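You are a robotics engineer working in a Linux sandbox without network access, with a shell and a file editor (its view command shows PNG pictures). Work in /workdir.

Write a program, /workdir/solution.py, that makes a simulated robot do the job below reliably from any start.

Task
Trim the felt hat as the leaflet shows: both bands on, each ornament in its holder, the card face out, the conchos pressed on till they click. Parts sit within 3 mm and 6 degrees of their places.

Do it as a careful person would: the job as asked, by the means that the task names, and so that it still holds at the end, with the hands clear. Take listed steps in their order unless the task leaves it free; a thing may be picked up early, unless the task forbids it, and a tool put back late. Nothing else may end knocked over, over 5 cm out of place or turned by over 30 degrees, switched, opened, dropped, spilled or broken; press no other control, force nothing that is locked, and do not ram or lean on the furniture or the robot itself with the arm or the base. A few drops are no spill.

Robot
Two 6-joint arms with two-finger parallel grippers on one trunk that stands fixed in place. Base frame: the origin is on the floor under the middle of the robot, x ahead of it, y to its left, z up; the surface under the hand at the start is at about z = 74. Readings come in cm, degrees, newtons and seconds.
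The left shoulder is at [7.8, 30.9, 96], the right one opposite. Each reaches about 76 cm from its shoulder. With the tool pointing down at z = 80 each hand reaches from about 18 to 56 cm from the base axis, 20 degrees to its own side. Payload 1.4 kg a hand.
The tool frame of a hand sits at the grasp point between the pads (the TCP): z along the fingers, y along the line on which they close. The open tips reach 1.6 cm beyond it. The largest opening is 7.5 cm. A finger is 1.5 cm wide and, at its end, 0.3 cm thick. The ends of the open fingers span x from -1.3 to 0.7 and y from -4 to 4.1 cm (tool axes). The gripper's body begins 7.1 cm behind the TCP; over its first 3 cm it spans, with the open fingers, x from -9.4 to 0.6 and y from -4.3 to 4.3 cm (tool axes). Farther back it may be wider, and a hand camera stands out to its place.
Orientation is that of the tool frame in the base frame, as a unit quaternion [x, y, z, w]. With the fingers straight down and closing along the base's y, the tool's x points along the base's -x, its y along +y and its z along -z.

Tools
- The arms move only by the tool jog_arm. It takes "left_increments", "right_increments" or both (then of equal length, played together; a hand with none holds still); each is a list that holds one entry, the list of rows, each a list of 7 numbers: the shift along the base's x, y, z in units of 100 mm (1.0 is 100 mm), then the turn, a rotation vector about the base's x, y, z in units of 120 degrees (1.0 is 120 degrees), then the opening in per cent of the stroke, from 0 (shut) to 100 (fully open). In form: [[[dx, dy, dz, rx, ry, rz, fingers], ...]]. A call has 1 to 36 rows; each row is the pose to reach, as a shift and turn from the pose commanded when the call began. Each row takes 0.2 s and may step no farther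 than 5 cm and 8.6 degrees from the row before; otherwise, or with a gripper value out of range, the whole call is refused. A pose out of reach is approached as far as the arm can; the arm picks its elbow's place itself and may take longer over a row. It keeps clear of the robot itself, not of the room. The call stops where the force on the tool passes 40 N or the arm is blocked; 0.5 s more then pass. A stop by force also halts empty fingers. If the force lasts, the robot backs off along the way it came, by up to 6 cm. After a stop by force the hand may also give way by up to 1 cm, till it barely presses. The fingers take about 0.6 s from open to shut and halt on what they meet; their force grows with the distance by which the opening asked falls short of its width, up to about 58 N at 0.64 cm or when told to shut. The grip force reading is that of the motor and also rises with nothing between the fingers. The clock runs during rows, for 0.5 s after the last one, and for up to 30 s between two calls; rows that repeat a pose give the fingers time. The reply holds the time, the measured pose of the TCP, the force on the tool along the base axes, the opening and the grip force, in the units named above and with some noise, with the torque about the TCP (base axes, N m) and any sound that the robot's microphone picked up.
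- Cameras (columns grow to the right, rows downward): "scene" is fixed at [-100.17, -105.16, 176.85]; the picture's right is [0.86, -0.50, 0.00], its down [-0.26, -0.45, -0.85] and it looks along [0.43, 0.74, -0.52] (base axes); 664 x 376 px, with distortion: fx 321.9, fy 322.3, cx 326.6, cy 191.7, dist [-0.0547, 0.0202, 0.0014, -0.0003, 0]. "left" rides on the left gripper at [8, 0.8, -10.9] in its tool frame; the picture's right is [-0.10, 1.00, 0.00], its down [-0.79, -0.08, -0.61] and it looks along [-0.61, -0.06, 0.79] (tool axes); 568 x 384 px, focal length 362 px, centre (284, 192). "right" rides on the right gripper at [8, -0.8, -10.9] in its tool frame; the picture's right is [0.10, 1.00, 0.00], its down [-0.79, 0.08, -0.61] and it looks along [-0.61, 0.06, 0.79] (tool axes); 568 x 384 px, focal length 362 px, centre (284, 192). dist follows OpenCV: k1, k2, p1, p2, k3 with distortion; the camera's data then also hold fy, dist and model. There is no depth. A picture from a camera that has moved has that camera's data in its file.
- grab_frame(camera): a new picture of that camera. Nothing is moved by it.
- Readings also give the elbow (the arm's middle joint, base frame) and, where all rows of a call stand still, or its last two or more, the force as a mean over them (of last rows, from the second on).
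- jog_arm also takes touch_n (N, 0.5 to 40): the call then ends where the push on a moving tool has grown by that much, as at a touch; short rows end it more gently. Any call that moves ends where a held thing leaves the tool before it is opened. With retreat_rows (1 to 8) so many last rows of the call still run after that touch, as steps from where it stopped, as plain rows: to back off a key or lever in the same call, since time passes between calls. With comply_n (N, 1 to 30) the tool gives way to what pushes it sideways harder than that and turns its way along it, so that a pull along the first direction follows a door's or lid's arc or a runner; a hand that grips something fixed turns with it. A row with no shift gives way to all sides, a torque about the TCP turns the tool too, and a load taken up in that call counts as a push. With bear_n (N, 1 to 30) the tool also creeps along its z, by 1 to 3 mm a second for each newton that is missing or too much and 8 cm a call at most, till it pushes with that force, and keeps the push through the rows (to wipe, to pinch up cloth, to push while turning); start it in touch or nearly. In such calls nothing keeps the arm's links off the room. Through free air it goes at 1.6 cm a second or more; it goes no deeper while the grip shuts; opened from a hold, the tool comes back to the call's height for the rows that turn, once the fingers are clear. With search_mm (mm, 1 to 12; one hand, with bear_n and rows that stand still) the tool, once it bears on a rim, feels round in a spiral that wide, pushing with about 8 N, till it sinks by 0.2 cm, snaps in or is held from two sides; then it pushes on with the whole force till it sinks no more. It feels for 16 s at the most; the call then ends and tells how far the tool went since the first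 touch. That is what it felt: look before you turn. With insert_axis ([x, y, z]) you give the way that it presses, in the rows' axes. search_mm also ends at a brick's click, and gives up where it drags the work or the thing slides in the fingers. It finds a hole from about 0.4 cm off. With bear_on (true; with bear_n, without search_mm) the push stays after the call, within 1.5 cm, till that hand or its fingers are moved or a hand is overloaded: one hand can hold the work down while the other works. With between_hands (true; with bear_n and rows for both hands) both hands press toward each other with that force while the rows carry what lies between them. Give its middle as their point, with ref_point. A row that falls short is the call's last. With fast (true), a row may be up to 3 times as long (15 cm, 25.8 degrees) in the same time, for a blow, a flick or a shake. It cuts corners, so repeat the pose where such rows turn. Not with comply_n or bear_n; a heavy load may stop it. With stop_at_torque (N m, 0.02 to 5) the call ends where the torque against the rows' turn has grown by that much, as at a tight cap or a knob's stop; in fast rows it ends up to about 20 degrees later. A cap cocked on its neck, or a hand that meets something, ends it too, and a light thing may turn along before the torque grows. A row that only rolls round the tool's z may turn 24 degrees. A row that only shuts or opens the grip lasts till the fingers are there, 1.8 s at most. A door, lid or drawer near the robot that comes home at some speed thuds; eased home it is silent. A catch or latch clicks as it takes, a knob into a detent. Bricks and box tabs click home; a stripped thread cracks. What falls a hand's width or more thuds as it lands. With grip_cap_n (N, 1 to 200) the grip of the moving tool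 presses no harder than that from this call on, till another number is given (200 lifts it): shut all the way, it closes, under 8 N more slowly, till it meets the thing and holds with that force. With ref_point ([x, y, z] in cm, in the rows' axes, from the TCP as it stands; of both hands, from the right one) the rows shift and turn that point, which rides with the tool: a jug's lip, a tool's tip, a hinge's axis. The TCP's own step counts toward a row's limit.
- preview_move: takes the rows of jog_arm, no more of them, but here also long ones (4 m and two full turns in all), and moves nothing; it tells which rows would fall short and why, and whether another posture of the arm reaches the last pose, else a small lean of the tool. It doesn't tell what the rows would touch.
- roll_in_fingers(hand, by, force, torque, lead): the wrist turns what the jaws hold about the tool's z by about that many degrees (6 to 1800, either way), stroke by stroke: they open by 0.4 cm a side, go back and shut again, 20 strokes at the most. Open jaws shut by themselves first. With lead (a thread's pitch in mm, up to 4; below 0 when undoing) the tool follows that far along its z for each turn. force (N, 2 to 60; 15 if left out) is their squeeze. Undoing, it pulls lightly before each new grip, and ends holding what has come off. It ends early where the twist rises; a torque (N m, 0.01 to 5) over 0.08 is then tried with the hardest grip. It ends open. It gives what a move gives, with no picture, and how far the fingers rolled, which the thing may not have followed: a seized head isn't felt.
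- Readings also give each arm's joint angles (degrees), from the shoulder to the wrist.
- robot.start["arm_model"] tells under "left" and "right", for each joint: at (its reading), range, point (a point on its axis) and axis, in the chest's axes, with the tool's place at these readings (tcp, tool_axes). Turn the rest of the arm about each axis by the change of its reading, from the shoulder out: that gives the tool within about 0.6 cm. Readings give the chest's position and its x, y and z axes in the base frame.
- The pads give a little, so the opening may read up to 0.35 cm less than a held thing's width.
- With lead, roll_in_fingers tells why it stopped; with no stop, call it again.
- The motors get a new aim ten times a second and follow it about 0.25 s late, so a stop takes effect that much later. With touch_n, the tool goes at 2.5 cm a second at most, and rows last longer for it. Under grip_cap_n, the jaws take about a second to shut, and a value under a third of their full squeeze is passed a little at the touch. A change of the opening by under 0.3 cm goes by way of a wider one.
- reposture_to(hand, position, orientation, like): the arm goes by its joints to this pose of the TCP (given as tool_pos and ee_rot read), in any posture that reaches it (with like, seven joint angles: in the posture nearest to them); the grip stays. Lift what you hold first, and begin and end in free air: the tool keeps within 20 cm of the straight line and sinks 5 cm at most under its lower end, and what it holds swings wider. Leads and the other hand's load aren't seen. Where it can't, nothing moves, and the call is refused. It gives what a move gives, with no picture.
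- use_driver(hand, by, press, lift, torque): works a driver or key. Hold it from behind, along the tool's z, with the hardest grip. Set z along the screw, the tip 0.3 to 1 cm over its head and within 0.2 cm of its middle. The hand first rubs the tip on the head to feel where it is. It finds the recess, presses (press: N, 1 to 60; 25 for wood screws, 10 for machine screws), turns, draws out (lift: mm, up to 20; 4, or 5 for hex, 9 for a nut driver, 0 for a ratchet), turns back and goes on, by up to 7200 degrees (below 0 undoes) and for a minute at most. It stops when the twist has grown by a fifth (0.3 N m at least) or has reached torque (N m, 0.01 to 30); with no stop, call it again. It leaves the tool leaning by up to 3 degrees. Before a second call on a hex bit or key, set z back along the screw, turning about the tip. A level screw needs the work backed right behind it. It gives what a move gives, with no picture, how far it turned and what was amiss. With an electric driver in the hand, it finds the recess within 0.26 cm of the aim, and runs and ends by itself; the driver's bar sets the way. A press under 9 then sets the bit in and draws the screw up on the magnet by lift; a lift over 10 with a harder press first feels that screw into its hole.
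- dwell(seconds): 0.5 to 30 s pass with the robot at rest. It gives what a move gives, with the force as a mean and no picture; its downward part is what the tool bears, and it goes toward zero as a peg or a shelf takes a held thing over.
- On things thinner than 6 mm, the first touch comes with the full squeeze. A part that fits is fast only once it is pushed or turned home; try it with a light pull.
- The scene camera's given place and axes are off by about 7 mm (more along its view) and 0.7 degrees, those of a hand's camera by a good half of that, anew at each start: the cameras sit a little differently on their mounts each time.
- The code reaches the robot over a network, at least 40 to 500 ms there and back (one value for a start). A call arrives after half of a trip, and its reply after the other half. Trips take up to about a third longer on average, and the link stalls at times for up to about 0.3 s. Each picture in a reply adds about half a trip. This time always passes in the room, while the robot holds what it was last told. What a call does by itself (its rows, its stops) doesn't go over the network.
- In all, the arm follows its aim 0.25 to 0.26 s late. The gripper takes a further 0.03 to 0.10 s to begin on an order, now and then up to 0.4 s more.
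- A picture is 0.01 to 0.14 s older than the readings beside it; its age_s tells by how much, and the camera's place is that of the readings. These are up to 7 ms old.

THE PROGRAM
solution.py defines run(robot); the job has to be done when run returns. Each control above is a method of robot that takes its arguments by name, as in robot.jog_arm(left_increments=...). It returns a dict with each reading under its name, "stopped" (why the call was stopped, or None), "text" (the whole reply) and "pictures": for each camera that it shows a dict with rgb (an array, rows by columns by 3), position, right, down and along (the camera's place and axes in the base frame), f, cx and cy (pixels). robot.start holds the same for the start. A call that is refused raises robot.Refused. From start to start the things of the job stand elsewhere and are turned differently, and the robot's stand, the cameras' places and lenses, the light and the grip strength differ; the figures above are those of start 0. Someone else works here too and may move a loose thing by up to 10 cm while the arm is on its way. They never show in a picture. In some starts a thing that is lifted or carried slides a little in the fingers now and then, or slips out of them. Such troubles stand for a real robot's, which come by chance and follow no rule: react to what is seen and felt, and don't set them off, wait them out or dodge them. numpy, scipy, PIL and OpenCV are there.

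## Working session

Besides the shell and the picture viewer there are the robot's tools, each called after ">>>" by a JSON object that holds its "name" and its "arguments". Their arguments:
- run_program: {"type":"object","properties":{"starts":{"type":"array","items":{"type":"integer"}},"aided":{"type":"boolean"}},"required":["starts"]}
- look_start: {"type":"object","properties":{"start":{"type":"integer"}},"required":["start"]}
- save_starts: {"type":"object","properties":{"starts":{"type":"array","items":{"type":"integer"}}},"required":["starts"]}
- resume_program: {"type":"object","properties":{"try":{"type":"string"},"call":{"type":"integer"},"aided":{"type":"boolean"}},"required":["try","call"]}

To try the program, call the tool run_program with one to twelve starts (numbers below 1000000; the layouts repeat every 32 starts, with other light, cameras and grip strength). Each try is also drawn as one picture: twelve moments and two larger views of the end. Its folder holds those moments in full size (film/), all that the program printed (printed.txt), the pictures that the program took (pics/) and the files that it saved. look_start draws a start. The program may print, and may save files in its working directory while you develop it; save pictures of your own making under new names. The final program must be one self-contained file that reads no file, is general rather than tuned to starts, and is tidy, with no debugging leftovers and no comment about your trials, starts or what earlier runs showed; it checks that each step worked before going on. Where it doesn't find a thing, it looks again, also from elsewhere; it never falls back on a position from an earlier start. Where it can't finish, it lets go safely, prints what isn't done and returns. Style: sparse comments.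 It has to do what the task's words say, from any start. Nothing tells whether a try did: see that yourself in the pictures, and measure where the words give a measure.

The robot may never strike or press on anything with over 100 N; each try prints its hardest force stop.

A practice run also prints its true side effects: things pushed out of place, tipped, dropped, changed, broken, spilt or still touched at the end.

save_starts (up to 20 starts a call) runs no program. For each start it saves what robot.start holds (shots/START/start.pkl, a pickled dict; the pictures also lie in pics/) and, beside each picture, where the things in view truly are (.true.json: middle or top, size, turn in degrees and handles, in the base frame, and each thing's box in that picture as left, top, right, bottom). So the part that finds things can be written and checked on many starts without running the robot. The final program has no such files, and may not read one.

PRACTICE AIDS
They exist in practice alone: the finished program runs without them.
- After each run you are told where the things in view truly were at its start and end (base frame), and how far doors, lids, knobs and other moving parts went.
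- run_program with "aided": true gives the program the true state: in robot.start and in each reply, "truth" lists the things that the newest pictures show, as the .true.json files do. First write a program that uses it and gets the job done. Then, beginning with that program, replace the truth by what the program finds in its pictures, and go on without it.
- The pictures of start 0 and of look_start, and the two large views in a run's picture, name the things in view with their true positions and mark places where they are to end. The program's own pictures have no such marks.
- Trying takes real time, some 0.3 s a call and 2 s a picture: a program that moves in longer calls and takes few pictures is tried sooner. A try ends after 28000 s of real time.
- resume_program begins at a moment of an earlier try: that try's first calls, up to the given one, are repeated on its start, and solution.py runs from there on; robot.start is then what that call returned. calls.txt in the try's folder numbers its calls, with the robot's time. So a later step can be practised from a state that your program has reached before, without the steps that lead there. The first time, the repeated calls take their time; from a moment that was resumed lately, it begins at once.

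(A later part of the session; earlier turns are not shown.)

```bash
cd /workdir; cat dev/src/25_shapes.py | cut -c1-200; cat dev/src/30_vision.py
```

```text
# ---------------------------------------------------------------- solids, as signed distances

def box(P, low, high):
    d = np.maximum(np.subtract(low, P), P - high)
    return np.linalg.norm(np.maximum(d, 0), axis=-1) + np.minimum(d.max(-1), 0)


def off_oval(P, a, b):
    x, y = P[..., 0] + 1e-6, P[..., 1]
    r = np.hypot(x / a, y / b)
    return (r - 1) * r / np.hypot(x / a ** 2, y / b ** 2)


def slab(side, P, low, high):
    up = np.maximum(low - P[..., 2], P[..., 2] - high)
    return np.hypot(np.maximum(side, 0), np.maximum(up, 0)) + np.minimum(np.maximum(side, up), 0)


def hat_solid(P):
    taper = np.interp(P[..., 2], (0.5, 9, 10, 10.7, 11.2), (0, 0.9, 1.05, 1.4, 2))
    return np.minimum(slab(off_oval(P, 16.1, 14.7), P, 0, curl(P[..., 1])), slab(off_oval(P, 9.7, 8.35) + taper, P, 0, 11.2))


def board_solid(top):
    return lambda P: np.minimum(box(P, (-12.5, -15, 0), (12.5, 15, 0.85)), box(P, (-11.7, 10.55, 0), (11.7, 13, top)))


def pick_board_solid(P):
    Q = np.abs(P - (0, -4.5, 0))
    blocks = np.minimum(box(Q, (7.6, -1, 0), (11.7, 0.55, 1.7)), box(Q, (-1, 6.2, 0), (0.55, 10.3, 1.7)))
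    return np.minimum(board_solid(3.0)(P), blocks)


def leather_solid(P):
    tubes = np.min([np.hypot(P[..., 0] - x, P[..., 1] - y) for x, y, _ in TUBES.values()], 0) - 0.55
    wall = np.abs(off_oval(P, 10.01, 8.65) + 0.105 * np.clip(P[..., 2], 0, 3)) - 0.19
    return np.minimum(slab(np.minimum(wall, tubes), P, 0, 2.8), box(P, (-1.67, -9.78, 0.2), (2.87, -8.6, 2.3)))


def bead_solid(P):
    return np.hypot(off_oval(P, 9.97, 8.61), P[..., 2]) - 0.4


def ornament_solid(neck, width, depth, length):
    return lambda P: np.minimum(box(P, (-width, -depth, neck), (width, depth, length)),
                                slab(np.hypot(P[..., 0], P[..., 1]) - 0.08, P, 0, neck))


def concho_solid(P):
    return slab(np.hypot(P[..., 0], P[..., 1]) - 1.2, P, 0, 0.8)


def leaflet_solid(P):
    lean = (np.abs(P[..., 1]) - 9.7) * 0.94 + P[..., 2] * 0.34
    return np.maximum(np.maximum(lean, np.abs(P[..., 0]) - 21), P[..., 2] - 26.5)


def robot_solid(P):
    """The platform and the shoulders, with the margin that the robot keeps from them."""
    shoulders = slab(np.hypot(P[..., 0] - 6, np.abs(P[..., 1]) - 30) - 6, P, 0, 103)
    return np.minimum(box(P, (-30, -38, 0), (14, 38, 85)), shoulders) - 2.7


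class Kind:
    """A thing's edges, its solid, balls that stand for it while it is carried, and the edge points that prove it."""

    def __init__(self, edges, solid, points=((0, 0, 0),), radius=0.2, enough=40):
        self.edges, self.solid, self.enough = edges, solid, enough
        self.balls = np.c_[points, np.full(len(points), radius)]
        self.middle = (edges[:, :3].min(0) + edges[:, :3].max(0)) / 2
        self.extent = np.linalg.norm(edges[:, :3] - self.middle, axis=1).max() + 1.5


def ornament(edges, neck, width, depth, length):
    points = [(x, 0, z) for z in np.arange(0.2, length, 0.9) for x in ((0,) if z < neck else (0.2 - width, 0, width - 0.2))]
    kind = Kind(np.vstack(edges), ornament_solid(neck, width, depth, length), points, enough=14)
    kind.width, kind.depth, kind.length = width, depth, length
    return kind


FEATHERS = {'red': 13.2, 'teal': 14.3, 'pheasant': 15.6}
PICKS = {'star': rosette(5, 1.17, 0.62), 'heart': heart(), 'daisy': rosette(8, 1.08, 0.85)}
CONCHOS = ('concho 1', 'concho 2', 'concho 3')
KINDS = {
    'hat': Kind(hat_edges(), hat_solid),
    'leather band': Kind(leather_edges(), leather_solid,
                         np.r_[oval(10, 8.65, 0.2, 24)[0], [(1.03 * x, 1.03 * y, 0.4) for x, y, _ in TUBES.values()]]),
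    'bead band': Kind(bead_edges(), bead_solid, oval(9.97, 8.61, 0, 24)[0], 0.4),
    'feather board': Kind(board_edges(3.82), board_solid(3.8)),
    'pick board': Kind(board_edges(3.02), pick_board_solid),
    'leaflet': Kind(leaflet_edges(), leaflet_solid, enough=25),
    'card': ornament([card_edges()], 0, 1.9, 0.05, 6),
    'flower': ornament([ball((0, 0, 10), 1.08, 'flower', 10), stem(8.8)], 9, 1.05, 1.05, 11),
    **{name: ornament([feather_edges(name, length)], 4.2, 1.2, 0.1, length) for name, length in FEATHERS.items()},
    **{name: ornament([plate(outline, 0.28, name, 2), stem(5.5)], 5.7, 1.05, 0.3, outline[:, 1].max())
       for name, outline in PICKS.items()},
    **{name: Kind(concho_edges(), concho_solid, oval(0.8, 0.8, 0.4, 6)[0], 0.4, 10)
       for name in CONCHOS}}
RACKS = {'red': ('feather board', -8.7), 'pheasant': ('feather board', -2.9), 'flower': ('feather board', 2.9),
         'teal': ('feather board', 8.7), 'card': ('pick board', -8.7), 'heart': ('pick board', -2.9),
         'daisy': ('pick board', 2.9), 'star': ('pick board', 8.7)}
SEATS = {'leather band': ('hat', shift(z=0.47)), 'bead band': ('hat', shift(z=3.72)),
         'card': ('leather band', flat(0.645, -9.44, 0.25, 1)),
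         **{name: ('leather band', flat(x, y, 0.25, yaw)) for name, (x, y, yaw) in TUBES.items()}}


# ---------------------------------------------------------------- vision

class Picture:
    def __init__(self, hand, data, q, opening):
        self.hand, self.q, self.opening = hand, q, opening
        self.focal, self.centre = data['f'], np.array([data['cx'], data['cy']]) - 0.5
        self.rgb = cv2.GaussianBlur(np.asarray(data['rgb'], np.float32), (0, 0), 0.6)
        self.backdrop = cv2.medianBlur(np.ascontiguousarray(data['rgb'], np.uint8), 21)
        self.size = np.array(self.rgb.shape[1::-1])
        self.slopes, self.free = {}, None

    def project(self, Q):
        return Q[..., :2] / np.maximum(Q[..., 2:], 1) * self.focal + self.centre

    def look_up(self, image, u):
        u = np.clip(np.rint(u).astype(int), 0, self.size - 1)
        return image[u[..., 1], u[..., 0]]

    def turquoise_spots(self):
        """Centres and radii of the round turquoise patches."""
        red, green, blue = np.moveaxis(np.log(self.rgb + 10), 2, 0)
        mask = ((green + blue) / 2 - red > 0.3) & (blue - green < 0.25) & (green - blue < 0.5)
        _, _, stats, centres = cv2.connectedComponentsWithStats(mask[:330].astype(np.uint8))
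        return [(centre, np.sqrt(area / np.pi)) for (_, _, w, h, area), centre in zip(stats[1:], centres[1:])
                if area > max(12, 0.5 * w * h) and max(w, h) < 2.2 * min(w, h)]

    def response(self, edges, u, normal, blur):
        """How well the blurred picture's slopes at the pixels u agree with these edges."""
        if blur not in self.slopes:
            smooth = cv2.GaussianBlur(np.log(self.rgb + 10), (0, 0), blur)
            self.slopes[blur] = np.stack([cv2.Sobel(smooth, -1, 1, 0), cv2.Sobel(smooth, -1, 0, 1)], 2) * blur / 3.2
        side = np.where(np.isnan(edges[:, 6:7]), -6, 6)
        ground = self.look_up(self.backdrop, (u[:1] if u.ndim > normal.ndim else u) + side * normal)
        slopes = self.look_up(self.slopes[blur], u)
        across = slopes[..., 0, :] * normal[..., :1] + slopes[..., 1, :] * normal[..., 1:]
        along = slopes[..., 0, :] * normal[..., 1:] - slopes[..., 1, :] * normal[..., :1]
        any_contrast = np.isnan(edges[:, 6:12]).all(1)
        expected = np.where(any_contrast[:, None], unit(across), contrast(edges, ground, ground))
        value = (across * expected).sum(-1) - 0.5 * np.abs((along * expected).sum(-1))
        return np.where(any_contrast, 0.3 * np.tanh(value / 0.15), np.clip(value, -0.2, 0.4))

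    def find_edges(self, edges, u, normal, reach, floor=0):
        """Offset along each normal to the nearest strong edge of the expected colours, and its strength."""
        steps = np.arange(-reach - 2, reach + 3.0)
        at = (u + steps[:, None, None] * normal).astype(np.float32)
        profile = cv2.remap(self.rgb, at[..., 0], at[..., 1], cv2.INTER_LINEAR, borderMode=cv2.BORDER_REPLICATE)
        profile = np.maximum(profile, floor * profile.max(0))
        level = cv2.blur(profile, (1, 7))[2:-2] + 10
        rise, expected = profile[2:] - profile[:-2], contrast(edges, profile[:-4], profile[4:])
        before, here, after = ((rise[k:len(rise) - 2 + k] / level * expected).sum(2) for k in range(3))
        strength = here * (here >= before) * (here >= after) * likeness(edges, profile[:-4], profile[4:])
        best = (strength * np.exp(-0.5 * (steps[2:-2, None] / (0.7 * reach)) ** 2)).argmax(0)
        a, b, c, strength = (x[best, np.arange(len(u))] for x in (before, here, after, strength))
        return steps[2:-2][best] + np.clip(0.5 * (a - c) / np.minimum(a - 2 * b + c, -1e-6), -0.5, 0.5), strength


def hue(rgb):
    logs = np.log(rgb + 10.0)
    return logs - logs.mean(-1, keepdims=True)


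def contrast(edges, left, right):
    """The direction in which the log colour changes over each edge; the picture's colours stand in for the ground."""
    left, right = (np.where(np.isnan(own), seen, own) for own, seen in ((edges[:, 6:9], left), (edges[:, 9:12], right)))
    change = np.log((right + 10.0) / (left + 10.0))
    return unit(change - 0.5 * np.isnan(edges[:, 6:12]).any(1, keepdims=True) * change.mean(-1, keepdims=True))


def likeness(edges, left, right):
    """For outlines against the ground: whether the inner side is nearer to the thing's hue than the outer one."""
    flipped = np.isnan(edges[:, 6:7])
    own = hue(np.where(flipped, edges[:, 9:12], edges[:, 6:9]))
    inner, outer = (np.linalg.norm(hue(np.where(flipped, b, a)) - own, axis=-1) for a, b in ((left, right), (right, left)))
    return np.where(np.isnan(edges[:, 6]) != np.isnan(edges[:, 9]), np.exp(-(inner / (0.45 + 0.6 * outer)) ** 4), 1)


def sight(edges, eye, picture):
    """For a camera at the pose eye in a model's frame: its edge points' pixels, normals and Jacobians."""
    P, T = edges[:, :3], edges[:, 3:6]
    P = P + edges[:, 18:19] * unit(np.cross(P - eye[:3, 3], T))
    Q = carry(inv(eye), P)
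    depth = np.maximum(Q[:, 2:], 1)
    G = np.stack([eye[:3, k] - Q[:, k:k + 1] / depth * eye[:3, 2] for k in (0, 1)], 1) * (picture.focal / depth)[:, None]
    tangent = unit((G * T[:, None]).sum(2))
    J = np.concatenate([G, np.radians(np.cross(P[:, None], G))], 2)
    return picture.project(Q), np.c_[-tangent[:, 1], tangent[:, 0]], J


def faces(edges, ray):
    return np.all([((normal * ray).sum(-1) > 0.12) | ~normal.any(1) for normal in (edges[:, 12:15], edges[:, 15:18])], 0)
```

```bash
cd /workdir; cat dev/src/35_scene.py
```

```text
MOUNT = {'left': shift(8.0, 0.79, -10.87) @ turn('z', 95.58) @ turn('x', -37.74),
         'right': shift(8.02, -0.78, -10.96) @ turn('z', 84.44) @ turn('x', -37.77)}
PLAY = np.array([0.15, 0.18, 0.15, 0.25, 0.35, 0.25])
FINGER_TIP = np.array([(0.8, 0.16, 1.2), (0.8, -0.1, 1.2), (-0.4, -0.15, 1), (-3.5, 0, -2.5), (0.8, 0.62, -1.5)])
FINGER_ROOT = np.array([(0.8, 0.62, -1.5), (0.8, 0, -1.5), (-3.5, 0, -2.5), (-8, 0.3, -7), (0.8, 2.6, -6.3)])
LYING = (1.0, 1.0, 0.02, 0.05, 0.05, 5)


class Scene:
    """What is known of the arms and the things. A pose is kept in the frame of the hand or thing that bears it."""

    def __init__(self):
        self.value, self.slot, self.cov = {}, {}, np.zeros((0, 0))
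        self.bearer, self.joints = {}, {}
        for hand in HANDS:
            self.assume((hand, 'offset'), np.zeros(6), (1.1, 1.4, 1.4, 1.8, 1.8, 2))
            self.assume((hand, 'play'), np.zeros(6), PLAY)
            self.assume((hand, 'mount'), MOUNT[hand], (0.22, 0.25, 0.45, 0.25, 0.25, 0.25))

    def copy(self):
        other = Scene.__new__(Scene)
        other.__dict__ = {key: value.copy() for key, value in self.__dict__.items()}
        return other

    def adopt(self, other):
        self.__dict__ = other.__dict__

    def assume(self, key, value, spread, pivot=(0, 0, 0)):
        if key not in self.slot:
            self.slot[key] = slice(len(self.cov), len(self.cov) + 6)
            self.cov = np.pad(self.cov, (0, 6))
        self.value[key] = value
        self.cov[self.slot[key]] = self.cov[:, self.slot[key]] = 0
        self.doubt(key, spread, pivot)

    def doubt(self, key, spread, pivot=(0, 0, 0)):
        root = np.eye(6)
        root[:3, 3:] = np.radians(np.cross(pivot, np.eye(3))).T
        self.cov[self.slot[key], self.slot[key]] += (root * np.square(spread)) @ root.T

    def put(self, name, pose, spread=LYING, bearer=None, pivot=(0, 0, 0)):
        self.assume(name, pose, spread, pivot)
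        self.bearer[name] = bearer

    def hand_over(self, name, bearer, spread):
        """Give a thing to another bearer without losing what is known of its place."""
        keys = self.chain(name) + self.chain(bearer)
        pose = inv(self[bearer]) @ self[name]
        A = self.sensitivity(keys, lambda: inv(self[name]) @ self[bearer])
        slot = self.slot[name]
        self.cov[slot] = A @ self.cov
        self.cov[:, slot] = self.cov @ A.T
        self.value[name], self.bearer[name] = pose, bearer
        self.doubt(name, spread)

    def forget(self, name):
        self.bearer.pop(name, None)

    def __contains__(self, name):
        return name in self.bearer

    def __getitem__(self, name):
        if name in HANDS:
            return forward(name, self.joints[name] + self.error(name))
        return self[self.bearer[name]] @ self.value[name] if name else np.eye(4)

    def chain(self, name):
        if name in HANDS:
            return [(name, 'offset'), (name, 'play')]
        return [name] + self.chain(self.bearer[name]) if name in self else []

    def error(self, hand):
        return self.value[hand, 'offset'] + self.value[hand, 'play']

    def camera(self, hand):
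        return self[hand] @ self.value[hand, 'mount']

    def advance(self, hand, q):
        """The part of the joints' error that depends on posture fades as the arm moves."""
        keep = np.exp(-np.abs(q - self.joints.get(hand, q)).max() / 25 - 0.03)
        play = self.slot[hand, 'play']
        self.joints[hand] = q
        self.value[hand, 'play'] = keep * self.value[hand, 'play']
        self.cov[play] *= keep
        self.cov[:, play] *= keep
        self.doubt((hand, 'play'), PLAY * np.sqrt(1 - keep ** 2))

    def step(self, key, d):
        value = self.value[key]
        self.value[key] = value @ screw(d) if value.ndim == 2 else value + d

    def distance(self, P, skip=(), within=4):
        """Signed distance to the room and the things that no hand holds; true only up to within."""
        d = np.minimum(P[..., 2] - TABLE, robot_solid(P))
        for name, bearer in self.bearer.items():
            if bearer not in HANDS and name not in skip:
                kind, Q = KINDS[name], carry(inv(self[name]), P)
                near = ((Q - kind.middle) ** 2).sum(-1) < (kind.extent + within) ** 2
                if near.any():
                    d[near] = np.minimum(d[near], kind.solid(Q[near]))
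        return d

    def clear_line(self, eye, target, skip=(), margin=0.1):
        return self.distance(target + unit(eye - target) * np.geomspace(0.6, 14, 24)[:, None], skip).min() > margin

    def eye(self, name, hand):
        return self.value[hand, 'mount'] if name == 'fingers' else inv(self[name]) @ self.camera(hand)

    def sensitivity(self, keys, view):
        """How the state moves a thing, in its own frame, relative to the pose that view() gives in that frame."""
        before, A = view(), np.zeros((6, len(self.cov)))
        for key in set(keys):
            value = self.value[key]
            for k in range(6):
                self.step(key, np.eye(6)[k] * 1e-4)
                T = before @ inv(view())
                A[:, self.slot[key].start + k] = 1e4 * np.r_[T[:3, 3], np.degrees([T[2, 1], T[0, 2], T[1, 0]])]
                self.value[key] = value
        return A

    def seen_motion(self, name, hand):
        return self.sensitivity(self.chain(name) + self.chain(hand) + [(hand, 'mount')], lambda: self.eye(name, hand))

    def free_pixels(self, picture):
        if picture.free is None:
            mask = np.ones(picture.size[::-1], np.uint8)
            mask[300:] = mask[:2] = mask[:, :2] = mask[:, -2:] = 0
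            for side, part in itertools.product((1, -1), (FINGER_TIP, FINGER_ROOT)):
                Q = carry(inv(self.value[picture.hand, 'mount']), (part + (0, picture.opening / 2, 0)) * (1, side, 1))
                cv2.fillConvexPoly(mask, cv2.convexHull(picture.project(Q).astype(np.int32)), 0)
            picture.free = cv2.erode(mask, np.ones((7, 7), np.uint8)) > 0
        return picture.free

    def in_view(self, name, picture, eye):
        if name == 'fingers':
            return finger_edges(picture.opening)
        edges = KINDS[name].edges
        ray = unit(eye[:3, 3] - edges[:, :3])
        seen = picture.look_up(self.free_pixels(picture), picture.project(carry(inv(eye), edges[:, :3])))
        seen &= faces(edges, ray) & (np.abs((ray * edges[:, 3:6]).sum(1)) < 0.985)
        edges, ray = edges[seen], ray[seen]
        P = edges[:, :3] + edges[:, 18:19] * unit(np.cross(edges[:, 3:6], ray))
        P = P[:, None] + ray[:, None] * np.geomspace(0.35, 16, 22)[:, None]
        others = self.distance(carry(self.camera(picture.hand) @ inv(eye), P), [name], 0)
        return edges[np.minimum(others, KINDS[name].solid(P)).min(1, initial=1) > -0.08]

    def track(self, name, picture):
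        """Fit a thing to a picture. Returns how many of its edge points were found, and how many should show."""
        hand = picture.hand
        self.advance(hand, picture.q)
        start = self.eye(name, hand)
        edges = self.in_view(name, picture, start)
        if len(edges) < 8:
            return 0, 0
        A = self.seen_motion(name, hand)
        S = A @ self.cov @ A.T + 1e-8 * np.eye(6)
        u, normal, J = sight(edges, start, picture)
        blur = np.sqrt(np.einsum('mij,jk,mik->m', J, S, J).mean())
        move, reach = np.zeros(6), (3, 2, 2)
        if blur > 2:
            draws = np.random.default_rng(0).standard_normal((1200, 6))
            root, best, some = np.linalg.cholesky(S), np.zeros(6), slice(0, None, len(edges) // 90 + 1)
            for scale, smooth in ((1.2, 3), (0.4, 2), (0.15, 1.2)):
                z = np.r_[[best], best + draws * scale]
                score = picture.response(edges[some], u[some] + np.einsum('mij,kj->kmi', J[some], z @ root.T), normal[some], smooth).sum(1)
                best = z[(score - 0.1 * (z * z).sum(1)).argmax()]
            move, reach = root @ best, (6, 4, 3, 2, 2)
            edges = self.in_view(name, picture, inv(screw(move)) @ start)
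            if len(edges) < 8:
                return 0, 0
        prior, trust = np.linalg.inv(S), edges[:, 19] / (1 + edges[:, 19].sum() / 60)
        for pixels in reach:
            u, normal, J = sight(edges, inv(screw(move)) @ start, picture)
            miss, strength = picture.find_edges(edges, u, normal, pixels, 0.65 * (name == 'hat'))
            J = (J * normal[..., None]).sum(1)
            d = np.zeros(6)
            for _ in range(3):
                weight = trust * (strength > 0.08) / (1 + ((miss - J @ d) / max(pixels / 4, 0.7)) ** 2)
                information = J.T @ (J * weight[:, None])
                d = np.linalg.solve(information + prior, J.T @ (weight * miss) - prior @ move)
            move = gap(screw(move) @ screw(d), np.eye(4))
        found = int(((strength > 0.08) & (np.abs(miss - J @ d) < 0.9)).sum())
        if found >= max(6, 0.45 * len(edges)) and move @ prior @ move < 30:
            self.absorb(name, hand, inv(screw(move)) @ start, information)
            return found, len(edges)
        return 0, len(edges)

    def absorb(self, name, hand, eye, information):
        for _ in range(2):
            A = self.seen_motion(name, hand)
            gain = self.cov @ A.T
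            S = A @ gain + 1e-8 * np.eye(6)
            d = gain @ np.linalg.solve(S, gap(self.eye(name, hand) @ inv(eye), np.eye(4)))
            for key, slot in self.slot.items():
                self.step(key, d[slot])
        self.cov = self.cov - gain @ np.linalg.solve(np.eye(6) + information @ S, information) @ gain.T
        self.cov = (self.cov + self.cov.T) / 2

    def watch(self, picture, first=()):
        """Fit every thing that a picture shows, the best-defined ones first."""
        self.advance(picture.hand, picture.q)
        names = [name for name, bearer in self.bearer.items() if bearer not in HANDS or name in first]
        worth = {name: self.in_view(name, picture, self.eye(name, picture.hand))[:, 19].sum() for name in names}
        counts = {name: self.track(name, picture) for name in sorted(names, key=lambda name: -worth[name]) if worth[name]}
        for name in [name for name, (found, expected) in counts.items() if expected and not found]:
            counts[name] = self.track(name, picture)
        return {name: counts.get(name, (0, 0)) for name in self.bearer}

    def guesses(self, name, picture, centre, radius, yaws):
        """The poses on a grid that fit a picture best."""
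        self.advance(picture.hand, picture.q)
        camera, free = self.camera(picture.hand), self.free_pixels(picture)
        edges = KINDS[name].edges
        edges = edges[np.random.default_rng(0).permutation(len(edges))[:90]]
        steps = np.arange(-radius, radius + 0.1, 0.9)
        places = np.array([(x, y, 0) for x in steps for y in steps]) + centre
        scores = []
        for yaw in yaws:
            R = turn('z', yaw)
            P = carry(R, edges[:, :3]) + places[:, None]
            T, ray = carry(R, edges[:, 3:6]), unit(camera[:3, 3] - P)
            Q = carry(inv(camera), P + edges[:, 18:19] * unit(np.cross(T, ray)))
            u = picture.project(Q)
            tangent = unit(picture.project(Q + 0.01 * T @ camera[:3, :3]) - u)
            seen = picture.look_up(free, u) & faces(edges, ray @ R[:3, :3])
            scores.append((picture.response(edges, u, tangent[..., ::-1] * (-1, 1), 3) * seen).sum(1))
        scores, best = np.array(scores), []
        for _ in range(4):
            k, m = np.unravel_index(scores.argmax(), scores.shape)
            best.append((scores[k, m], flat(*places[m], yaws[k])))
            scores[np.ix_(np.abs(wrap(np.array(yaws) - yaws[k])) < 20, np.linalg.norm(places - places[m], axis=1) < 3)] = -9
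        return best

    def locate(self, name, pictures, centre, radius, yaws, spread=LYING):
        """Search the pictures for a thing that lies at the height of centre."""
        guesses = [(score, pose, k) for k, picture in enumerate(pictures)
                   for score, pose in self.guesses(name, picture, centre, radius, yaws)]
        best, most = None, KINDS[name].enough
        for _, pose, k in sorted(guesses, key=lambda guess: -guess[0])[:8]:
            trial = self.copy()
            trial.put(name, pose, spread)
            counts = np.array([trial.track(name, picture) for picture in pictures[k:] + pictures[:k]])
            merit = 1.5 * counts[:, 0].sum() - 0.5 * counts[:, 1].sum()
            if merit > most:
                best, most = trial, merit
        if best:
            self.adopt(best)
        return best is not None
```

```bash
cd /workdir; cat dev/src/40_motion.py
```

```text
# ---------------------------------------------------------------- motion

STROKE = 7.5
JITTER = np.array([0.13, 0.18, 0.18, 0.14, 0.12, 0.15])
FINGER = np.array([(0.5, 0.15, 1.22, 0.2), (-0.4, 0.15, 1.2, 0.2), (0.5, 0.2, 0.4, 0.25), (-1.1, 0.2, 0.4, 0.25),
                   (0.5, 0.3, -0.8, 0.3), (-0.7, 0.3, -0.8, 0.3), (-1.9, 0.3, -0.8, 0.3),
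                   (0.3, 0.55, -2.5, 0.5), (-1.6, 0.5, -2.5, 0.5), (-3.4, 0.45, -2.5, 0.45),
                   (0, 1.1, -4.4, 0.8), (-2.8, 1, -4.4, 0.8), (-5.6, 0.9, -4.3, 0.7),
                   (-0.3, 1.5, -6, 1.1), (-4.4, 1.5, -6, 1.1), (-8.5, 1.5, -6, 1.1)])
PALM = np.array([(x, y, -8.6, 1.5) for x in (-8, -4.4, -0.9) for y in (-2.9, 0, 2.9)]
                + [(-4.4, 0, -12, 3.2), (-4.4, 0, -16.6, 3.5), (3.5, 0, -12.5, 2), (8.6, 0, -11.8, 2.7)])


class Failed(Exception):
    pass


class Dropped(Failed):
    pass


def friction(q):
    return np.array([0.35, 0.82 + 0.85 * np.sin(np.radians(q[1])), 0.76, 0.66, 0.58, 0.6])


class Arm:
    def __init__(self, robot, scene, hand):
        self.robot, self.scene, self.hand = robot, scene, hand
        self.heard, self.grip = '', 0
        self.read(robot.start)
        self.sent, self.asked = self.reading, self.opening
        self.bias, self.trim = np.zeros(6), 0.8
        self.picture = self.develop(robot.start)

    def read(self, reply):
        self.reply = reply
        self.heard += str(reply.get('heard', ''))
        self.reading = frame(Rotation.from_quat(reply[self.hand + '_ee_rot']).as_matrix(), reply[self.hand + '_tool_pos'])
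        self.opening = reply[self.hand + '_grip_width']
        self.q = inverse(self.hand, self.reading)
        self.scene.advance(self.hand, self.q)

    def develop(self, reply):
        return Picture(self.hand, reply['pictures'][self.hand], self.q, self.opening)

    def look(self):
        """Take a picture and fit the things in it. Returns (found, expected) edge points by name."""
        reply = self.robot.grab_frame(camera=self.hand)
        self.heard += str(reply.get('heard', ''))
        self.picture = self.develop(reply)
        self.seen = self.scene.watch(self.picture, [self.load])
        return self.seen

    @property
    def tool(self):
        self.scene.joints[self.hand] = self.q
        return self.scene[self.hand]

    @property
    def load(self):
        return next((name for name, holder in self.scene.bearer.items() if holder == self.hand), None)

    def joints_for(self, T):
        q = inverse(self.hand, T)
        return None if q is None else q - self.scene.error(self.hand)

    def rows(self, poses):
        fingers = float(np.clip(100 * self.asked / STROKE, 0, 100))
        return {self.hand + '_increments': [[[*np.round(gap(T, self.sent) / (10, 10, 10, 120, 120, 120), 7).tolist(), fingers] for T in poses]]}

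    def allows(self, T):
        """Whether the robot agrees that the tool gets there; it is asked only near its body."""
        q = self.joints_for(T)
        if q[2] < 125 and (T[0, 3] > 31 or T[2, 3] > 93):
            return True
        raised = np.array([q[0], 0, 100, 80, 0, q[5]])
        poses = [forward(self.hand, joints) for joints in ((self.q + raised) / 2, raised, q + (0, -1, 2.5, -1.5, 0, 0))]
        return "robot's body" not in self.robot.preview_move(**self.rows(poses))['text']

    def play(self, poses, opening=None, **options):
        """Command these poses, one a row. Returns why the robot stopped early, or None."""
        self.asked = self.asked if opening is None else opening
        steps = []
        for last, T in zip([self.sent, *poses], poses):
            d = gap(T, last)
            n = int(max(np.linalg.norm(d[:3]) / 4.5, np.linalg.norm(d[3:]) / 8)) + 1
            steps += [moved(last, d * k / n) for k in range(1, n)] + [T]
        for k in range(0, len(steps), 36):
            self.read(self.robot.jog_arm(**self.rows(steps[k:k + 36]), **options))
            self.sent = steps[k:k + 36][-1]
            stop = self.reply['stopped'] or ('short' in self.reply['text'] and 'a row fell short')
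            if stop:
                self.sent, self.trim = self.reading, 0.9
            if self.load and self.asked == 0 and (self.opening < 0.5 * self.grip - 0.04 or 'left the' in str(stop)):
                name = self.load
                self.scene.hand_over(name, None, np.zeros(6))
                raise Dropped(f'the {name} slipped out of the fingers')
            if stop:
                return stop
        return None

    def follow(self, path, opening=None, pace=1.0, free=True, **options):
        """Run along a joint path. Each joint's command leads by its friction and by a bias that is learnt in free air."""
        poses, last = [], self.q
        for q in path:
            speed = max(np.linalg.norm(gap(forward(self.hand, q), forward(self.hand, last))[:3]) / 2.2, np.abs(q - last).max() / 6)
            n = int(speed / pace) + 1
            lead = self.bias + friction(q) * np.clip((q - last) / 0.05, -1, 1)
            poses += [forward(self.hand, last + (q - last) * k / n + lead) for k in range(1, n + 1)]
            last = q
        stop = self.play(poses + poses[-1:] * min(2, len(poses) - 1), opening, **options)
        if free and not stop:
            self.bias = np.clip(self.bias + self.trim * np.clip(last - self.q, -1.2 * self.trim, 1.2 * self.trim), -2, 2)
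            self.trim = max(0.25, 0.7 * self.trim)
        return stop

    def straight(self, start, goal):
        d = gap(goal, start)
        n = int(max(np.linalg.norm(d[:3]), np.linalg.norm(d[3:]) / 4)) + 1
        path = [self.joints_for(moved(start, d * k / n)) for k in range(1, n + 1)]
        return path if min(map(slack, path)) > 0.5 else None

    def slide(self, goal, opening=None, pace=0.6, **options):
        path = self.straight(self.tool, goal)
        if path is None:
            raise Failed('a place is out of reach')
        return self.follow(path, opening, pace, **options)

    def withdraw(self, way, pace=0.4):
        """Move the tool along a vector, as far as the arm reaches."""
        for part in (1, 0.8, 0.6, 0.4, 0.2):
            path = self.straight(self.tool, shift(*part * np.array(way)) @ self.tool)
            if path:
                return self.follow(path, pace=pace)

    def set_fingers(self, opening, **options):
        return self.play([self.sent] * 2, opening, **options)

    def nudge(self, goal, point=(0, 0, 0), free=True):
        """One small step that brings a point of the tool to its goal, by as few joints as will do: each adds jitter."""
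        at, q = shift(*point), self.q + self.scene.error(self.hand)
        now, weight = forward(self.hand, q) @ at, np.array([1, 1, 0.6, 0.06, 0.06, 0.06])
        J = np.array([gap(forward(self.hand, q + 0.01 * e) @ at, now) * weight / 0.01 for e in np.eye(6)]).T
        want, options = gap(goal @ at, now) * weight, []
        for used in itertools.product((0, 1), repeat=6):
            part = J * used
            change = np.linalg.solve(part.T @ part + 3e-4 * np.eye(6), part.T @ want)
            options.append((np.sum((J @ change - want) ** 2) + 0.7 * np.sum((part * JITTER) ** 2), change))
        return self.follow([self.q + min(options, key=lambda option: option[0])[1]], free=free)

    def settle(self, goal, point=(0, 0, 0), tolerance=0.1, tries=4):
        for _ in range(tries):
            left = gap(goal @ shift(*point), self.tool @ shift(*point))
            if np.linalg.norm(left * (1, 1, 0.5, 0.04, 0.04, 0.04)) < tolerance:
                break
            self.nudge(goal, point)

    def clearance(self, joints, opening, cargo=None, skip=(), tips=0):
        """The least distance between the arm, with what it carries, and the room, for each posture."""
        points = []
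        for q, width in zip(joints, np.broadcast_to(opening, len(joints))):
            finger = FINGER + (0, width / 2, 0, 0) - np.outer(FINGER[:, 2] > 0, (0, 0, 0, tips))
            balls = np.vstack([finger, finger * (1, -1, 1, 1), PALM] + ([] if cargo is None else [cargo]))
            _, elbow, wrist, _, tool = links(self.hand, q + self.scene.error(self.hand))
            points.append(np.r_[carry(tool, balls[:, :3]), np.linspace(wrist[:3, 3], elbow[:3, 3], 6)])
        return (self.scene.distance(np.array(points), skip) - np.r_[balls[:, 3], [4] * 6]).min(1)

    def cargo(self):
        if self.load:
            balls = KINDS[self.load].balls
            return np.c_[carry(self.scene.value[self.load], balls[:, :3]), balls[:, 3]]

    def waypoints(self, T, count, rng):
        """Postures above and behind a pose."""
        stops = []
        for k in range(count):
            inward = (BASE[self.hand] - T[:3, 3]) * (1, 1, 0) * rng.uniform(0, 0.4) * (k % 3 == 1)
            q = self.joints_for(shift(*inward + rng.normal(0, 2 * k / count, 3) + (0, 0, rng.uniform(1, 16))) @ T)
            if k % 3 == 2 or slack(q) < 3:
                lift = rng.uniform(3, 35)
                q = self.joints_for(T) + (0, -lift, lift * rng.uniform(0, 1.2), 0, 0, 0) + rng.normal(0, (4, 0, 0, 15, 8, 12))
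            if slack(q) > 3 and q[2] < 130:
                stops.append(q)
        return stops

    def route(self, goal, opening):
        """A short joint path through free air, from a road map whose legs are tested as they are needed."""
        end = self.joints_for(goal)
        if slack(end) < 0.5:
            raise Failed('a place is out of reach')
        cargo, rng = self.cargo(), np.random.default_rng(0)
        room, ends = self.clearance([self.q, end], opening, cargo), np.array([self.tool[:3, 3], goal[:3, 3]])

        def free(path):
            places = np.array([forward(self.hand, q + self.scene.error(self.hand))[:3, 3] for q in path])
            wanted = np.minimum(2.2, (room + 0.25 * np.linalg.norm(places[:, None] - ends, axis=2)).min(1) - 0.3)
            return self.clearance(path, opening, cargo) > wanted

        for count in (0, 18, 60):
            nodes = np.array([self.q, end, *self.waypoints(self.tool, count, rng), *self.waypoints(goal, count, rng)])
            nodes = nodes[np.r_[True, True, free(nodes)[2:]]]
            lengths = np.abs((nodes[:, None] - nodes) * (1, 1, 1, 0.6, 0.6, 0.3)).max(2) + 4
            tested = set()
            while len(tested) < 400 and (before := dijkstra(lengths, False, 1, True)[1])[0] >= 0:
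                way = [0]
                while way[-1] != 1:
                    way.append(before[way[-1]])
                for a, b in sorted(set(map(tuple, np.sort([way[:-1], way[1:]], 0).T)) - tested):
                    tested.add((a, b))
                    if not free(np.linspace(nodes[a], nodes[b], int(lengths[a, b] / 1.5) + 1)[1:-1]).all():
                        lengths[a, b] = lengths[b, a] = 0
                        break
                else:
                    return nodes[way[1:]]
        raise Failed('there is no free way')

    def travel(self, goal, opening=None):
        """Go to a pose through free air. Fingers that are to open wider do so on arrival."""
        if opening is not None and opening < self.asked - 0.2:
            self.set_fingers(opening)
        corners = self.route(goal, self.opening)
        self.trim = max(self.trim, 0.5)
        stop = self.follow([q for q in corners for _ in range(2)][:-1], pace=0.7 if self.load else 1.0)
        if stop and np.abs(self.q - corners[-1]).max() > 3:
            raise Failed(f'the {self.hand} arm stopped on its way: {stop}')
        if opening is not None and opening > self.asked + 0.2:
            self.set_fingers(opening)

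    def bearing(self, point):
        return np.degrees(np.arctan2(*(point - BASE[self.hand])[1::-1]))

    def gaze(self, target, distance, yaw, tilt):
        """The tool pose whose camera sees the target above the fingers, along yaw and tilted from the vertical."""
        T = aim((0, 0, 0), yaw, tilt - 26)
        return shift(*(target - distance * aim((0, 0, 0), yaw, tilt)[:3, 2] - (T @ MOUNT[self.hand])[:3, 3])) @ T

    def view(self, target, yaws, tilt=35, distance=22, skip=(), floor=TABLE):
        """Look at a point from a free place, along one of the yaws (the first is best). Returns None if there is none."""
        options = []
        for (k, yaw), lean, more in itertools.product(enumerate(yaws), (0, -10, 10, -20, 20), (0, 4, 9, 16)):
            T = self.gaze(target, distance + more, yaw, tilt + lean)
            if slack(self.joints_for(T)) > 5 and T[2, 3] > floor:
                options.append((k + abs(lean) / 12 + more / 5, T))
        opening = self.opening if self.load else STROKE
        for _, T in sorted(options, key=lambda option: option[0]):
            if (self.clearance([self.joints_for(T)], opening, self.cargo())[0] > 2
                    and self.scene.clear_line((T @ MOUNT[self.hand])[:3, 3], target, skip) and self.allows(T)):
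                try:
                    self.travel(T, None if self.load else STROKE)
                except Failed:
                    continue
                return self.look()
```

```bash
cd /workdir; cat dev/src/50_job.py
```

```text
# ---------------------------------------------------------------- the job

REST = {'left': aim((25, 44, 101)), 'right': aim((25, -44, 101))}
SURVEY = {'left': ((27, 30, 100, 0, -5), (30, 36, 98, -50, 0), (27, 22, 100, 55, 0), (36, 36, 98, -100, 0),
                   (34, 16, 98, -60, 0), (32, 10, 101, -20, 8)),
          'right': ((27, -36, 100, 0, -5), (32, -26, 98, -70, 0), (30, -52, 98, 40, 0), (36, -32, 98, 90, 0),
                    (27, -16, 101, 10, 0), (36, -22, 101, 25, 10))}
SIDES = {'feather board': 'left', 'leather band': 'left', 'pick board': 'right', 'bead band': 'right', 'hat': 'right'}
SWEEP = [('left', *view) for view in ((28, 36, 98, 15, -5), (40, 24, 100, 0, 5), (36, 36, 98, -90, -5), (34, 22, 98, 95, -5),
                                      (40, 38, 100, 0, 12), (38, 10, 100, -10, 5), (42, 26, 98, -105, 0), (44, 28, 98, 80, 0),
                                      (30, 14, 98, -100, 0))]
SWEEP += [('right', *view) for view in ((30, -16, 98, 100, 0), (40, -18, 100, 30, 0), (28, -40, 98, 0, -5), (34, -26, 98, -80, 0),
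                                        (40, -40, 100, 0, 8))]
ORDER = ('card', *CONCHOS, 'star', 'heart', 'daisy', 'flower', 'red', 'teal', 'pheasant')
FRONT = -90
ANY_YAW = np.arange(-180, 180, 10)
LOOSE = (1.0, 1.0, 0.3, 1.5, 1.5, 5)


def tip_grasp(point, yaw, pitch):
    """The tool pose that has the fingertips' lowest part at this point."""
    return aim(point, yaw, pitch) @ shift(-0.05 - 0.55 * np.clip(pitch / 15, -1, 1), 0, -1.42)


def tilt_of(T):
    return np.degrees(np.arccos(min(T[2, 2], 1)))


class Job:
    def __init__(self, robot):
        self.robot, self.scene = robot, Scene()
        self.arms = {hand: Arm(robot, self.scene, hand) for hand in HANDS}
        self.done, self.troubles = [], {}

    def use(self, hand):
        """An arm to work with; the other one goes out of its way."""
        for other, arm in self.arms.items():
            if other != hand and np.linalg.norm(gap(arm.tool, REST[other])[:3]) > 6:
                arm.travel(REST[other])
        return self.arms[hand]

    def holder(self, name):
        return self.arms.get(self.scene.bearer.get(name))

    def seat(self, name):
        bearer, pose = SEATS[name]
        return self.scene[bearer] @ pose

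    def misfit(self, name):
        return gap(inv(self.seat(name)) @ self.scene[name], np.eye(4))

    def rank(self, arm, options, skip=(), tips=0):
        """Of the options (cost, tool poses, opening, result), the cheapest that is within reach and free: (cost, result) or None."""
        ranked = []
        for cost, poses, opening, result in options:
            joints = [arm.joints_for(T) for T in poses]
            spare = min(map(slack, joints))
            if spare > 2:
                room = arm.clearance(joints, opening, None, skip, tips).min()
                if room > -0.3:
                    folds = [q[2] for q in joints]
                    strain = max(0, 12 - spare) / 6 + max(0, max(folds) - 125) / 10 + max(0, 45 - min(folds)) / 20
                    ranked.append((cost + strain + 6 * max(0, 0.6 - room), poses, result))
        for cost, poses, result in sorted(ranked, key=lambda option: option[0])[:12]:
            if all(map(arm.allows, poses)):
                return cost, result

    def take(self, arm, name, grasp, above, opening, width, way=UP):
        """Come down on a thing, by sight, and shut the fingers on it. Returns how far the grasp is off."""
        scene = self.scene

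        def place(height):
            return scene[name] @ shift(*height * way) @ grasp

        def look():
            seen = arm.look()
            trace('take', name, seen)
            return seen[name][0] or seen.get(scene.bearer[name], (0,))[0] or not seen[name][1]

        arm.travel(place(above + 2), opening)
        if not look():
            raise Failed(f'the {name} is not where it was')
        arm.slide(place(above))
        arm.settle(place(above), tolerance=0.2, tries=2)
        if not look():
            raise Failed(f'the {name} is not where it was')
        arm.slide(place(0.25))
        arm.settle(place(0), tries=2)
        look()
        arm.settle(place(0), tries=3)
        off = gap(inv(arm.tool) @ place(0), np.eye(4))
        arm.set_fingers(0, grip_cap_n=30)
        arm.set_fingers(0, grip_cap_n=200)
        arm.grip = arm.opening
        trace('grip', name, arm.grip, off)
        if abs(arm.grip - width) > 0.1 + 0.15 * width:
            arm.set_fingers(opening)
            arm.slide(place(above))
            raise Failed(f'the fingers missed the {name}')
        return off

    def recheck(self, arm):
        """Look at the held thing and the hat again, allowing for what a touch or a slip may have moved."""
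        scene, name = self.scene, arm.load
        pivot = inv(scene.value[name])[:3, 3]
        scene.doubt(name, (0.02, 0.01, 0.02, 0.1, 0.2, 0.1), pivot)
        scene.doubt('hat', (0.02, 0.02, 0, 0, 0, 0.05))
        marks = ['hat'] + ['leather band'] * ('leather band' in self.done)
        for mark in marks[1:]:
            scene.doubt(mark, (0.01, 0.01, 0, 0, 0, 0.15))
        seen = arm.look()
        if not any(seen[mark][0] for mark in marks):
            scene.doubt('hat', (0.4, 0.4, 0, 0, 0, 1.5))
            seen.update({mark: scene.track(mark, arm.picture) for mark in marks})
            if not any(seen[mark][0] for mark in marks) and sum(seen[mark][1] for mark in marks) > 12:
                raise Failed('the hat is not where it was')
        if seen[name][1] and not seen[name][0]:
            trial = scene.copy()
            trial.doubt(name, (0.25, 0.1, 0.25, 2, 5, 2), pivot)
            if trial.track(name, arm.picture)[0]:
                scene.adopt(trial)
        trace('look', name, seen)

    # ------------------------------------------------------------ finding things

    def glance(self, arm, x, y, z, yaw, pitch):
        arm.travel(aim((x, y, z), yaw, pitch), STROKE)
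        arm.look()
        self.scene.track('fingers', arm.picture)
        return arm.picture

    def find(self, name, centre, radius, yaws, pictures=(), spread=LYING):
        """Locate a thing in these pictures or, failing that, in new ones from other sides."""
        pictures, turns = list(pictures), [0, 45, -45, 80, -80]
        while len(pictures) < 2 or not self.scene.locate(name, pictures[-5:], centre, radius, yaws, spread):
            if not turns:
                raise Failed(f'the {name} is not to be found')
            arm = self.use('left' if centre[1] > 3 else 'right')
            arm = next((other for other in self.arms.values() if other.load), arm)
            yaw = arm.bearing(centre) + turns.pop(0)
            if self.use(arm.hand).view(centre, (yaw, yaw - 15, yaw + 15), 32, 36, list(KINDS), 94) is not None:
                pictures.append(arm.picture)
        trace('found', name, self.scene[name][:3, 3], heading(self.scene[name]))

    def find_again(self, name):
        x, y, z = self.scene[name][:3, 3]
        if name in ('leather band', 'bead band'):
            self.find(name, np.array([x, y, TABLE + (0.7 if name == 'leather band' else 1.5)]), 14, ANY_YAW, spread=(1, 1, 0.6, 2, 2, 5))
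        else:
            yaws = ANY_YAW if name == 'hat' else heading(self.scene[name]) + np.arange(-48, 49, 6)
            self.find(name, np.array([x, y, TABLE]), 14, yaws)

    def survey(self):
        scene, pictures = self.scene, {}
        for hand, side, board, band, z in (('left', 1, 'feather board', 'leather band', 0.8), ('right', -1, 'pick board', 'bead band', 2)):
            arm = self.use(hand)
            pictures[hand] = [self.glance(arm, *view) for view in SURVEY[hand][:4]]
            self.find(board, np.array([36, 31 * side - 9, TABLE]), 18, FRONT + np.arange(-36, 37, 6), pictures[hand])
            for name, (rack, x) in RACKS.items():
                if rack == board:
                    scene.put(name, shift(x, 11.78, 0.8), (0.06, 0.06, 0.02, 2.5, 2.5, 4), board)
            self.find(band, carry(scene[board], (0, -4, z)), 16, ANY_YAW, pictures[hand], LOOSE)
            pictures[hand] += [self.glance(arm, *view) for view in SURVEY[hand][4:]]
        between = (scene['feather board'] + scene['pick board'])[:3, 3] / 2
        self.find('hat', between + (5, 0, 0), 16, ANY_YAW, pictures['left'][4:5] + pictures['right'][3:])
        scene.locate('leaflet', [pictures['left'][5], *pictures['right'][4:]], np.array([68, between[1], TABLE]), 12, FRONT + np.arange(-24, 25, 4))
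        trace('leaflet', 'leaflet' in scene and (scene['leaflet'][:3, 3], heading(scene['leaflet'])))

    def find_studs(self):
        """The studs tell which way round the hat lies."""
        scene = self.scene
        for _ in range(2):
            studs = carry(scene['hat'], (13.5, 0, 0.5))
            arm = self.use('left' if studs[1] > 3 else 'right')
            yaws = sorted(arm.bearing(studs) + np.arange(-90, 91, 30), key=lambda yaw: abs(wrap(yaw - heading(scene['hat']) - 180)))
            if arm.view(studs, yaws, 15, 24, (), 88) is not None:
                u = arm.picture.project(carry(inv(scene.eye('hat', arm.hand)), np.c_[STUDS, [0.5] * 3]))
                rgb = arm.picture.look_up(arm.picture.rgb, u[:, None] + oval(4, 4, 0, 8)[0][:, :2])
                brass = (hue(rgb) - hue(arm.picture.look_up(arm.picture.backdrop, u))[:, None])[..., 2].mean(1)
                trace('studs', brass, arm.seen)
                if np.median(brass) < -0.1:
                    return
            scene.put('hat', scene['hat'] @ turn('z', 180), (0.2, 0.2, 0.02, 0.05, 0.05, 2))
        raise Failed('the studs are not to be found')

    # ------------------------------------------------------------ the hat

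    def hat_strokes(self, goal):
        """Ways to slide the hat toward a pose, with two fingertips pressed on the flat part of its brim."""
        hat, options = self.scene['hat'], []
        left = gap(goal, hat)
        for part in {min(1, most / max(abs(left[5]), 1)) for most in (95, 60, 45, 30, 15)}:
            for angle, way in itertools.product((-30, -10, 10, 30, 150, 165, 180, 195, 210), (90, -90)):
                point = (13.55 * np.cos(np.radians(angle)), 12.2 * np.sin(np.radians(angle)), 0)
                for pitch in (0, 20):
                    grasp = tip_grasp(point + (0, 0, curl(point[1])) * UP, angle + way, pitch)
                    poses = [moved(hat, left * part * k / 8) @ grasp for k in range(9)]
                    options.append((pitch / 30 - abs(left[5]) * part / 15, poses[::2] + [shift(z=4) @ poses[0]], 3.2, poses))
        return options

    def turn_hat(self):
        """Turn the hat on the spot till its holder side is toward the robot."""
        scene = self.scene
        self.find_studs()
        spot = scene['hat'][:3, 3]
        for _ in range(10):
            if abs(wrap(heading(scene['hat']) - FRONT)) < 7:
                return
            options = self.hat_strokes(flat(*spot, FRONT))
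            plans = [(*plan, hand) for hand, arm in self.arms.items() if (plan := self.rank(arm, options, ['hat'], 0.5))]
            if not plans:
                raise Failed('no hand can turn the hat')
            _, poses, hand = min(plans, key=lambda plan: plan[0])
            arm, grasp = self.use(hand), inv(scene['hat']) @ poses[0]
            arm.travel(shift(z=4) @ poses[0], 3.2)
            arm.look()
            if arm.seen['hat'][1] > 10 and not arm.seen['hat'][0]:
                raise Failed('the hat is not where it was')
            arm.slide(shift(z=0.6) @ scene['hat'] @ grasp)
            arm.settle(shift(z=0.4) @ scene['hat'] @ grasp, tolerance=0.2)
            arm.follow([arm.joints_for(shift(z=-1) @ T) for T in poses], pace=0.35, free=False)
            trace('stroke', hand, arm.reply[hand + '_wrist_force'], heading(scene['hat']), heading(poses[-1] @ inv(grasp)), tru('hat'))
            expected = arm.tool @ inv(grasp)
            scene.put('hat', flat(*expected[:2, 3], TABLE, heading(expected)), (2, 2, 0.02, 0.05, 0.05, 10))
            arm.withdraw(4 * UP)
            self.find('hat', scene['hat'][:3, 3], 8, heading(scene['hat']) + np.arange(-70, 71, 7))
            self.find_studs()
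        raise Failed('the hat does not turn')

    # ------------------------------------------------------------ the bands

    def band_grasps(self, name):
        """Grasps across the band; the leather's wall leans inward, and the fingers lean with it."""
        ring, lean = (oval(9.85, 8.49, 1.5, 30), 6) if name == 'leather band' else (oval(9.97, 8.6, -0.55, 30), 0)
        return [(abs(pitch - 5) / 30, flat(*P, np.degrees(np.arctan2(T[1], T[0]))) @ turn('x', -lean) @ tip_grasp((0, 0, 0), way, pitch))
                for P, T in zip(*ring) for way in (0, 180) for pitch in (-10, 5, 20, 32)]

    def band_seats(self, name):
        return [self.seat(name) @ turn('z', spin) for spin in ((0,) if name == 'leather band' else (0, 180))]

    def lift_band(self, name):
        scene, plans = self.scene, []
        grasps, top = self.band_grasps(name), 13.3 - SEATS[name][1][2, 3]
        options = [(cost, [scene[name] @ grasp, shift(z=4) @ scene[name] @ grasp, *(seat @ shift(z=z) @ grasp for z in (top - 5, top))],
                    (2.2, 2.2, 0.5, 0.5), grasp)
                   for cost, grasp in grasps for seat in self.band_seats(name)]
        for hand, arm in self.arms.items():
            if plan := self.rank(arm, options, (), 0.3):
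                plans.append((*plan, hand))
        if not plans:
            raise Failed(f'no hand can bring the {name} to the hat')
        _, grasp, hand = min(plans, key=lambda plan: plan[0])
        arm, width = self.use(hand), 0.33 if name == 'leather band' else 0.68
        trace('plan', name, hand, grasp[:3, 3], heading(grasp), tilt_of(grasp @ DOWN), [plan[0] for plan in plans])
        off = self.take(arm, name, grasp, 2.6, 2.4, width)
        scene.put(name, screw(off * (1, 0, 1, 0, 1, 0)) @ inv(grasp), (0.15, 0.15, 0.15, 2, 2, 2), hand, grasp[:3, 3])
        arm.withdraw(4 * UP)
        arm.look()
        trace('lift', name, arm.seen, gap(inv(scene.value[name]), grasp))

    def lower_band(self, arm, name):
        """Lower the band over the crown till the inner finger has no more room; from there it slides home."""
        scene, rest = self.scene, SEATS[name][1][2, 3]
        seats = [seat for seat in self.band_seats(name) if slack(arm.joints_for(seat @ shift(z=13.3 - rest) @ inv(scene.value[name]))) > 0.5]
        if not seats:
            raise Failed('the hat is out of reach')
        spin = min((inv(self.seat(name)) @ seat for seat in seats), key=lambda T: -slack(arm.joints_for(self.seat(name) @ T @ shift(z=6) @ inv(scene.value[name]))))

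        def goal(z):
            held = scene.value[name]
            outward = unit(inv(held)[:3, 3] * (1, 1, 0)) * (0.25 if z < 9 else 0)
            return self.seat(name) @ spin @ shift(*outward + (0, 0, z - rest)) @ inv(held), held[:3, 3]

        arm.travel(goal(13.3)[0])
        self.recheck(arm)
        heights = np.arange(8, rest, -0.2)
        room = arm.clearance([arm.joints_for(goal(z)[0]) for z in heights], arm.grip + 0.3)
        lowest = heights[max(np.argmax(np.r_[room, -1] < 0) - 1, 0)]
        for z in (12.2, 9.5, lowest + 1.2):
            arm.slide(goal(z)[0], pace=0.4)
            arm.settle(*goal(z), 0.15, 2)
            self.recheck(arm)
        arm.settle(*goal(lowest), 0.15, 2)
        trace('release', name, lowest, self.misfit(name))
        arm.set_fingers(arm.grip + 0.6)
        scene.put(name, SEATS[name][1] @ spin, (0.12, 0.12, 0.4, 1.5, 1.5, 3), 'hat')
        scene.doubt('hat', (0.3, 0.3, 0, 0, 0, 1))
        arm.slide(arm.tool @ shift(z=-2.5), pace=0.4)
        arm.withdraw((11 - lowest) * UP)

    def check_band(self, arm, name):
        scene, found = self.scene, 0
        for angle in (-35, 35):
            point = carry(scene['hat'] @ turn('z', angle), (0, -9, 2.5))
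            seen = arm.view(point, arm.bearing(point) + np.array([0, 20, -20, 40, -40]), 40, 24, [name, 'bead band'])
            found += seen[name][0] if seen else 0
            trace('check', name, seen, self.misfit(name))
        pose, rest = scene.value[name], SEATS[name][1][2, 3]
        if not found or abs(pose[2, 3] - rest) > 0.3 or tilt_of(pose) > 2:
            raise Failed(f'the {name} is not seated')
        scene.put(name, flat(*pose[:2, 3], rest, heading(pose)), (0.08, 0.08, 0.02, 0.1, 0.1, 0.8), 'hat')
        scene.track(name, arm.picture)

    def fit_band(self, name):
        if not self.holder(name):
            self.lift_band(name)
        arm = self.holder(name)
        self.lower_band(arm, name)
        self.check_band(arm, name)
```

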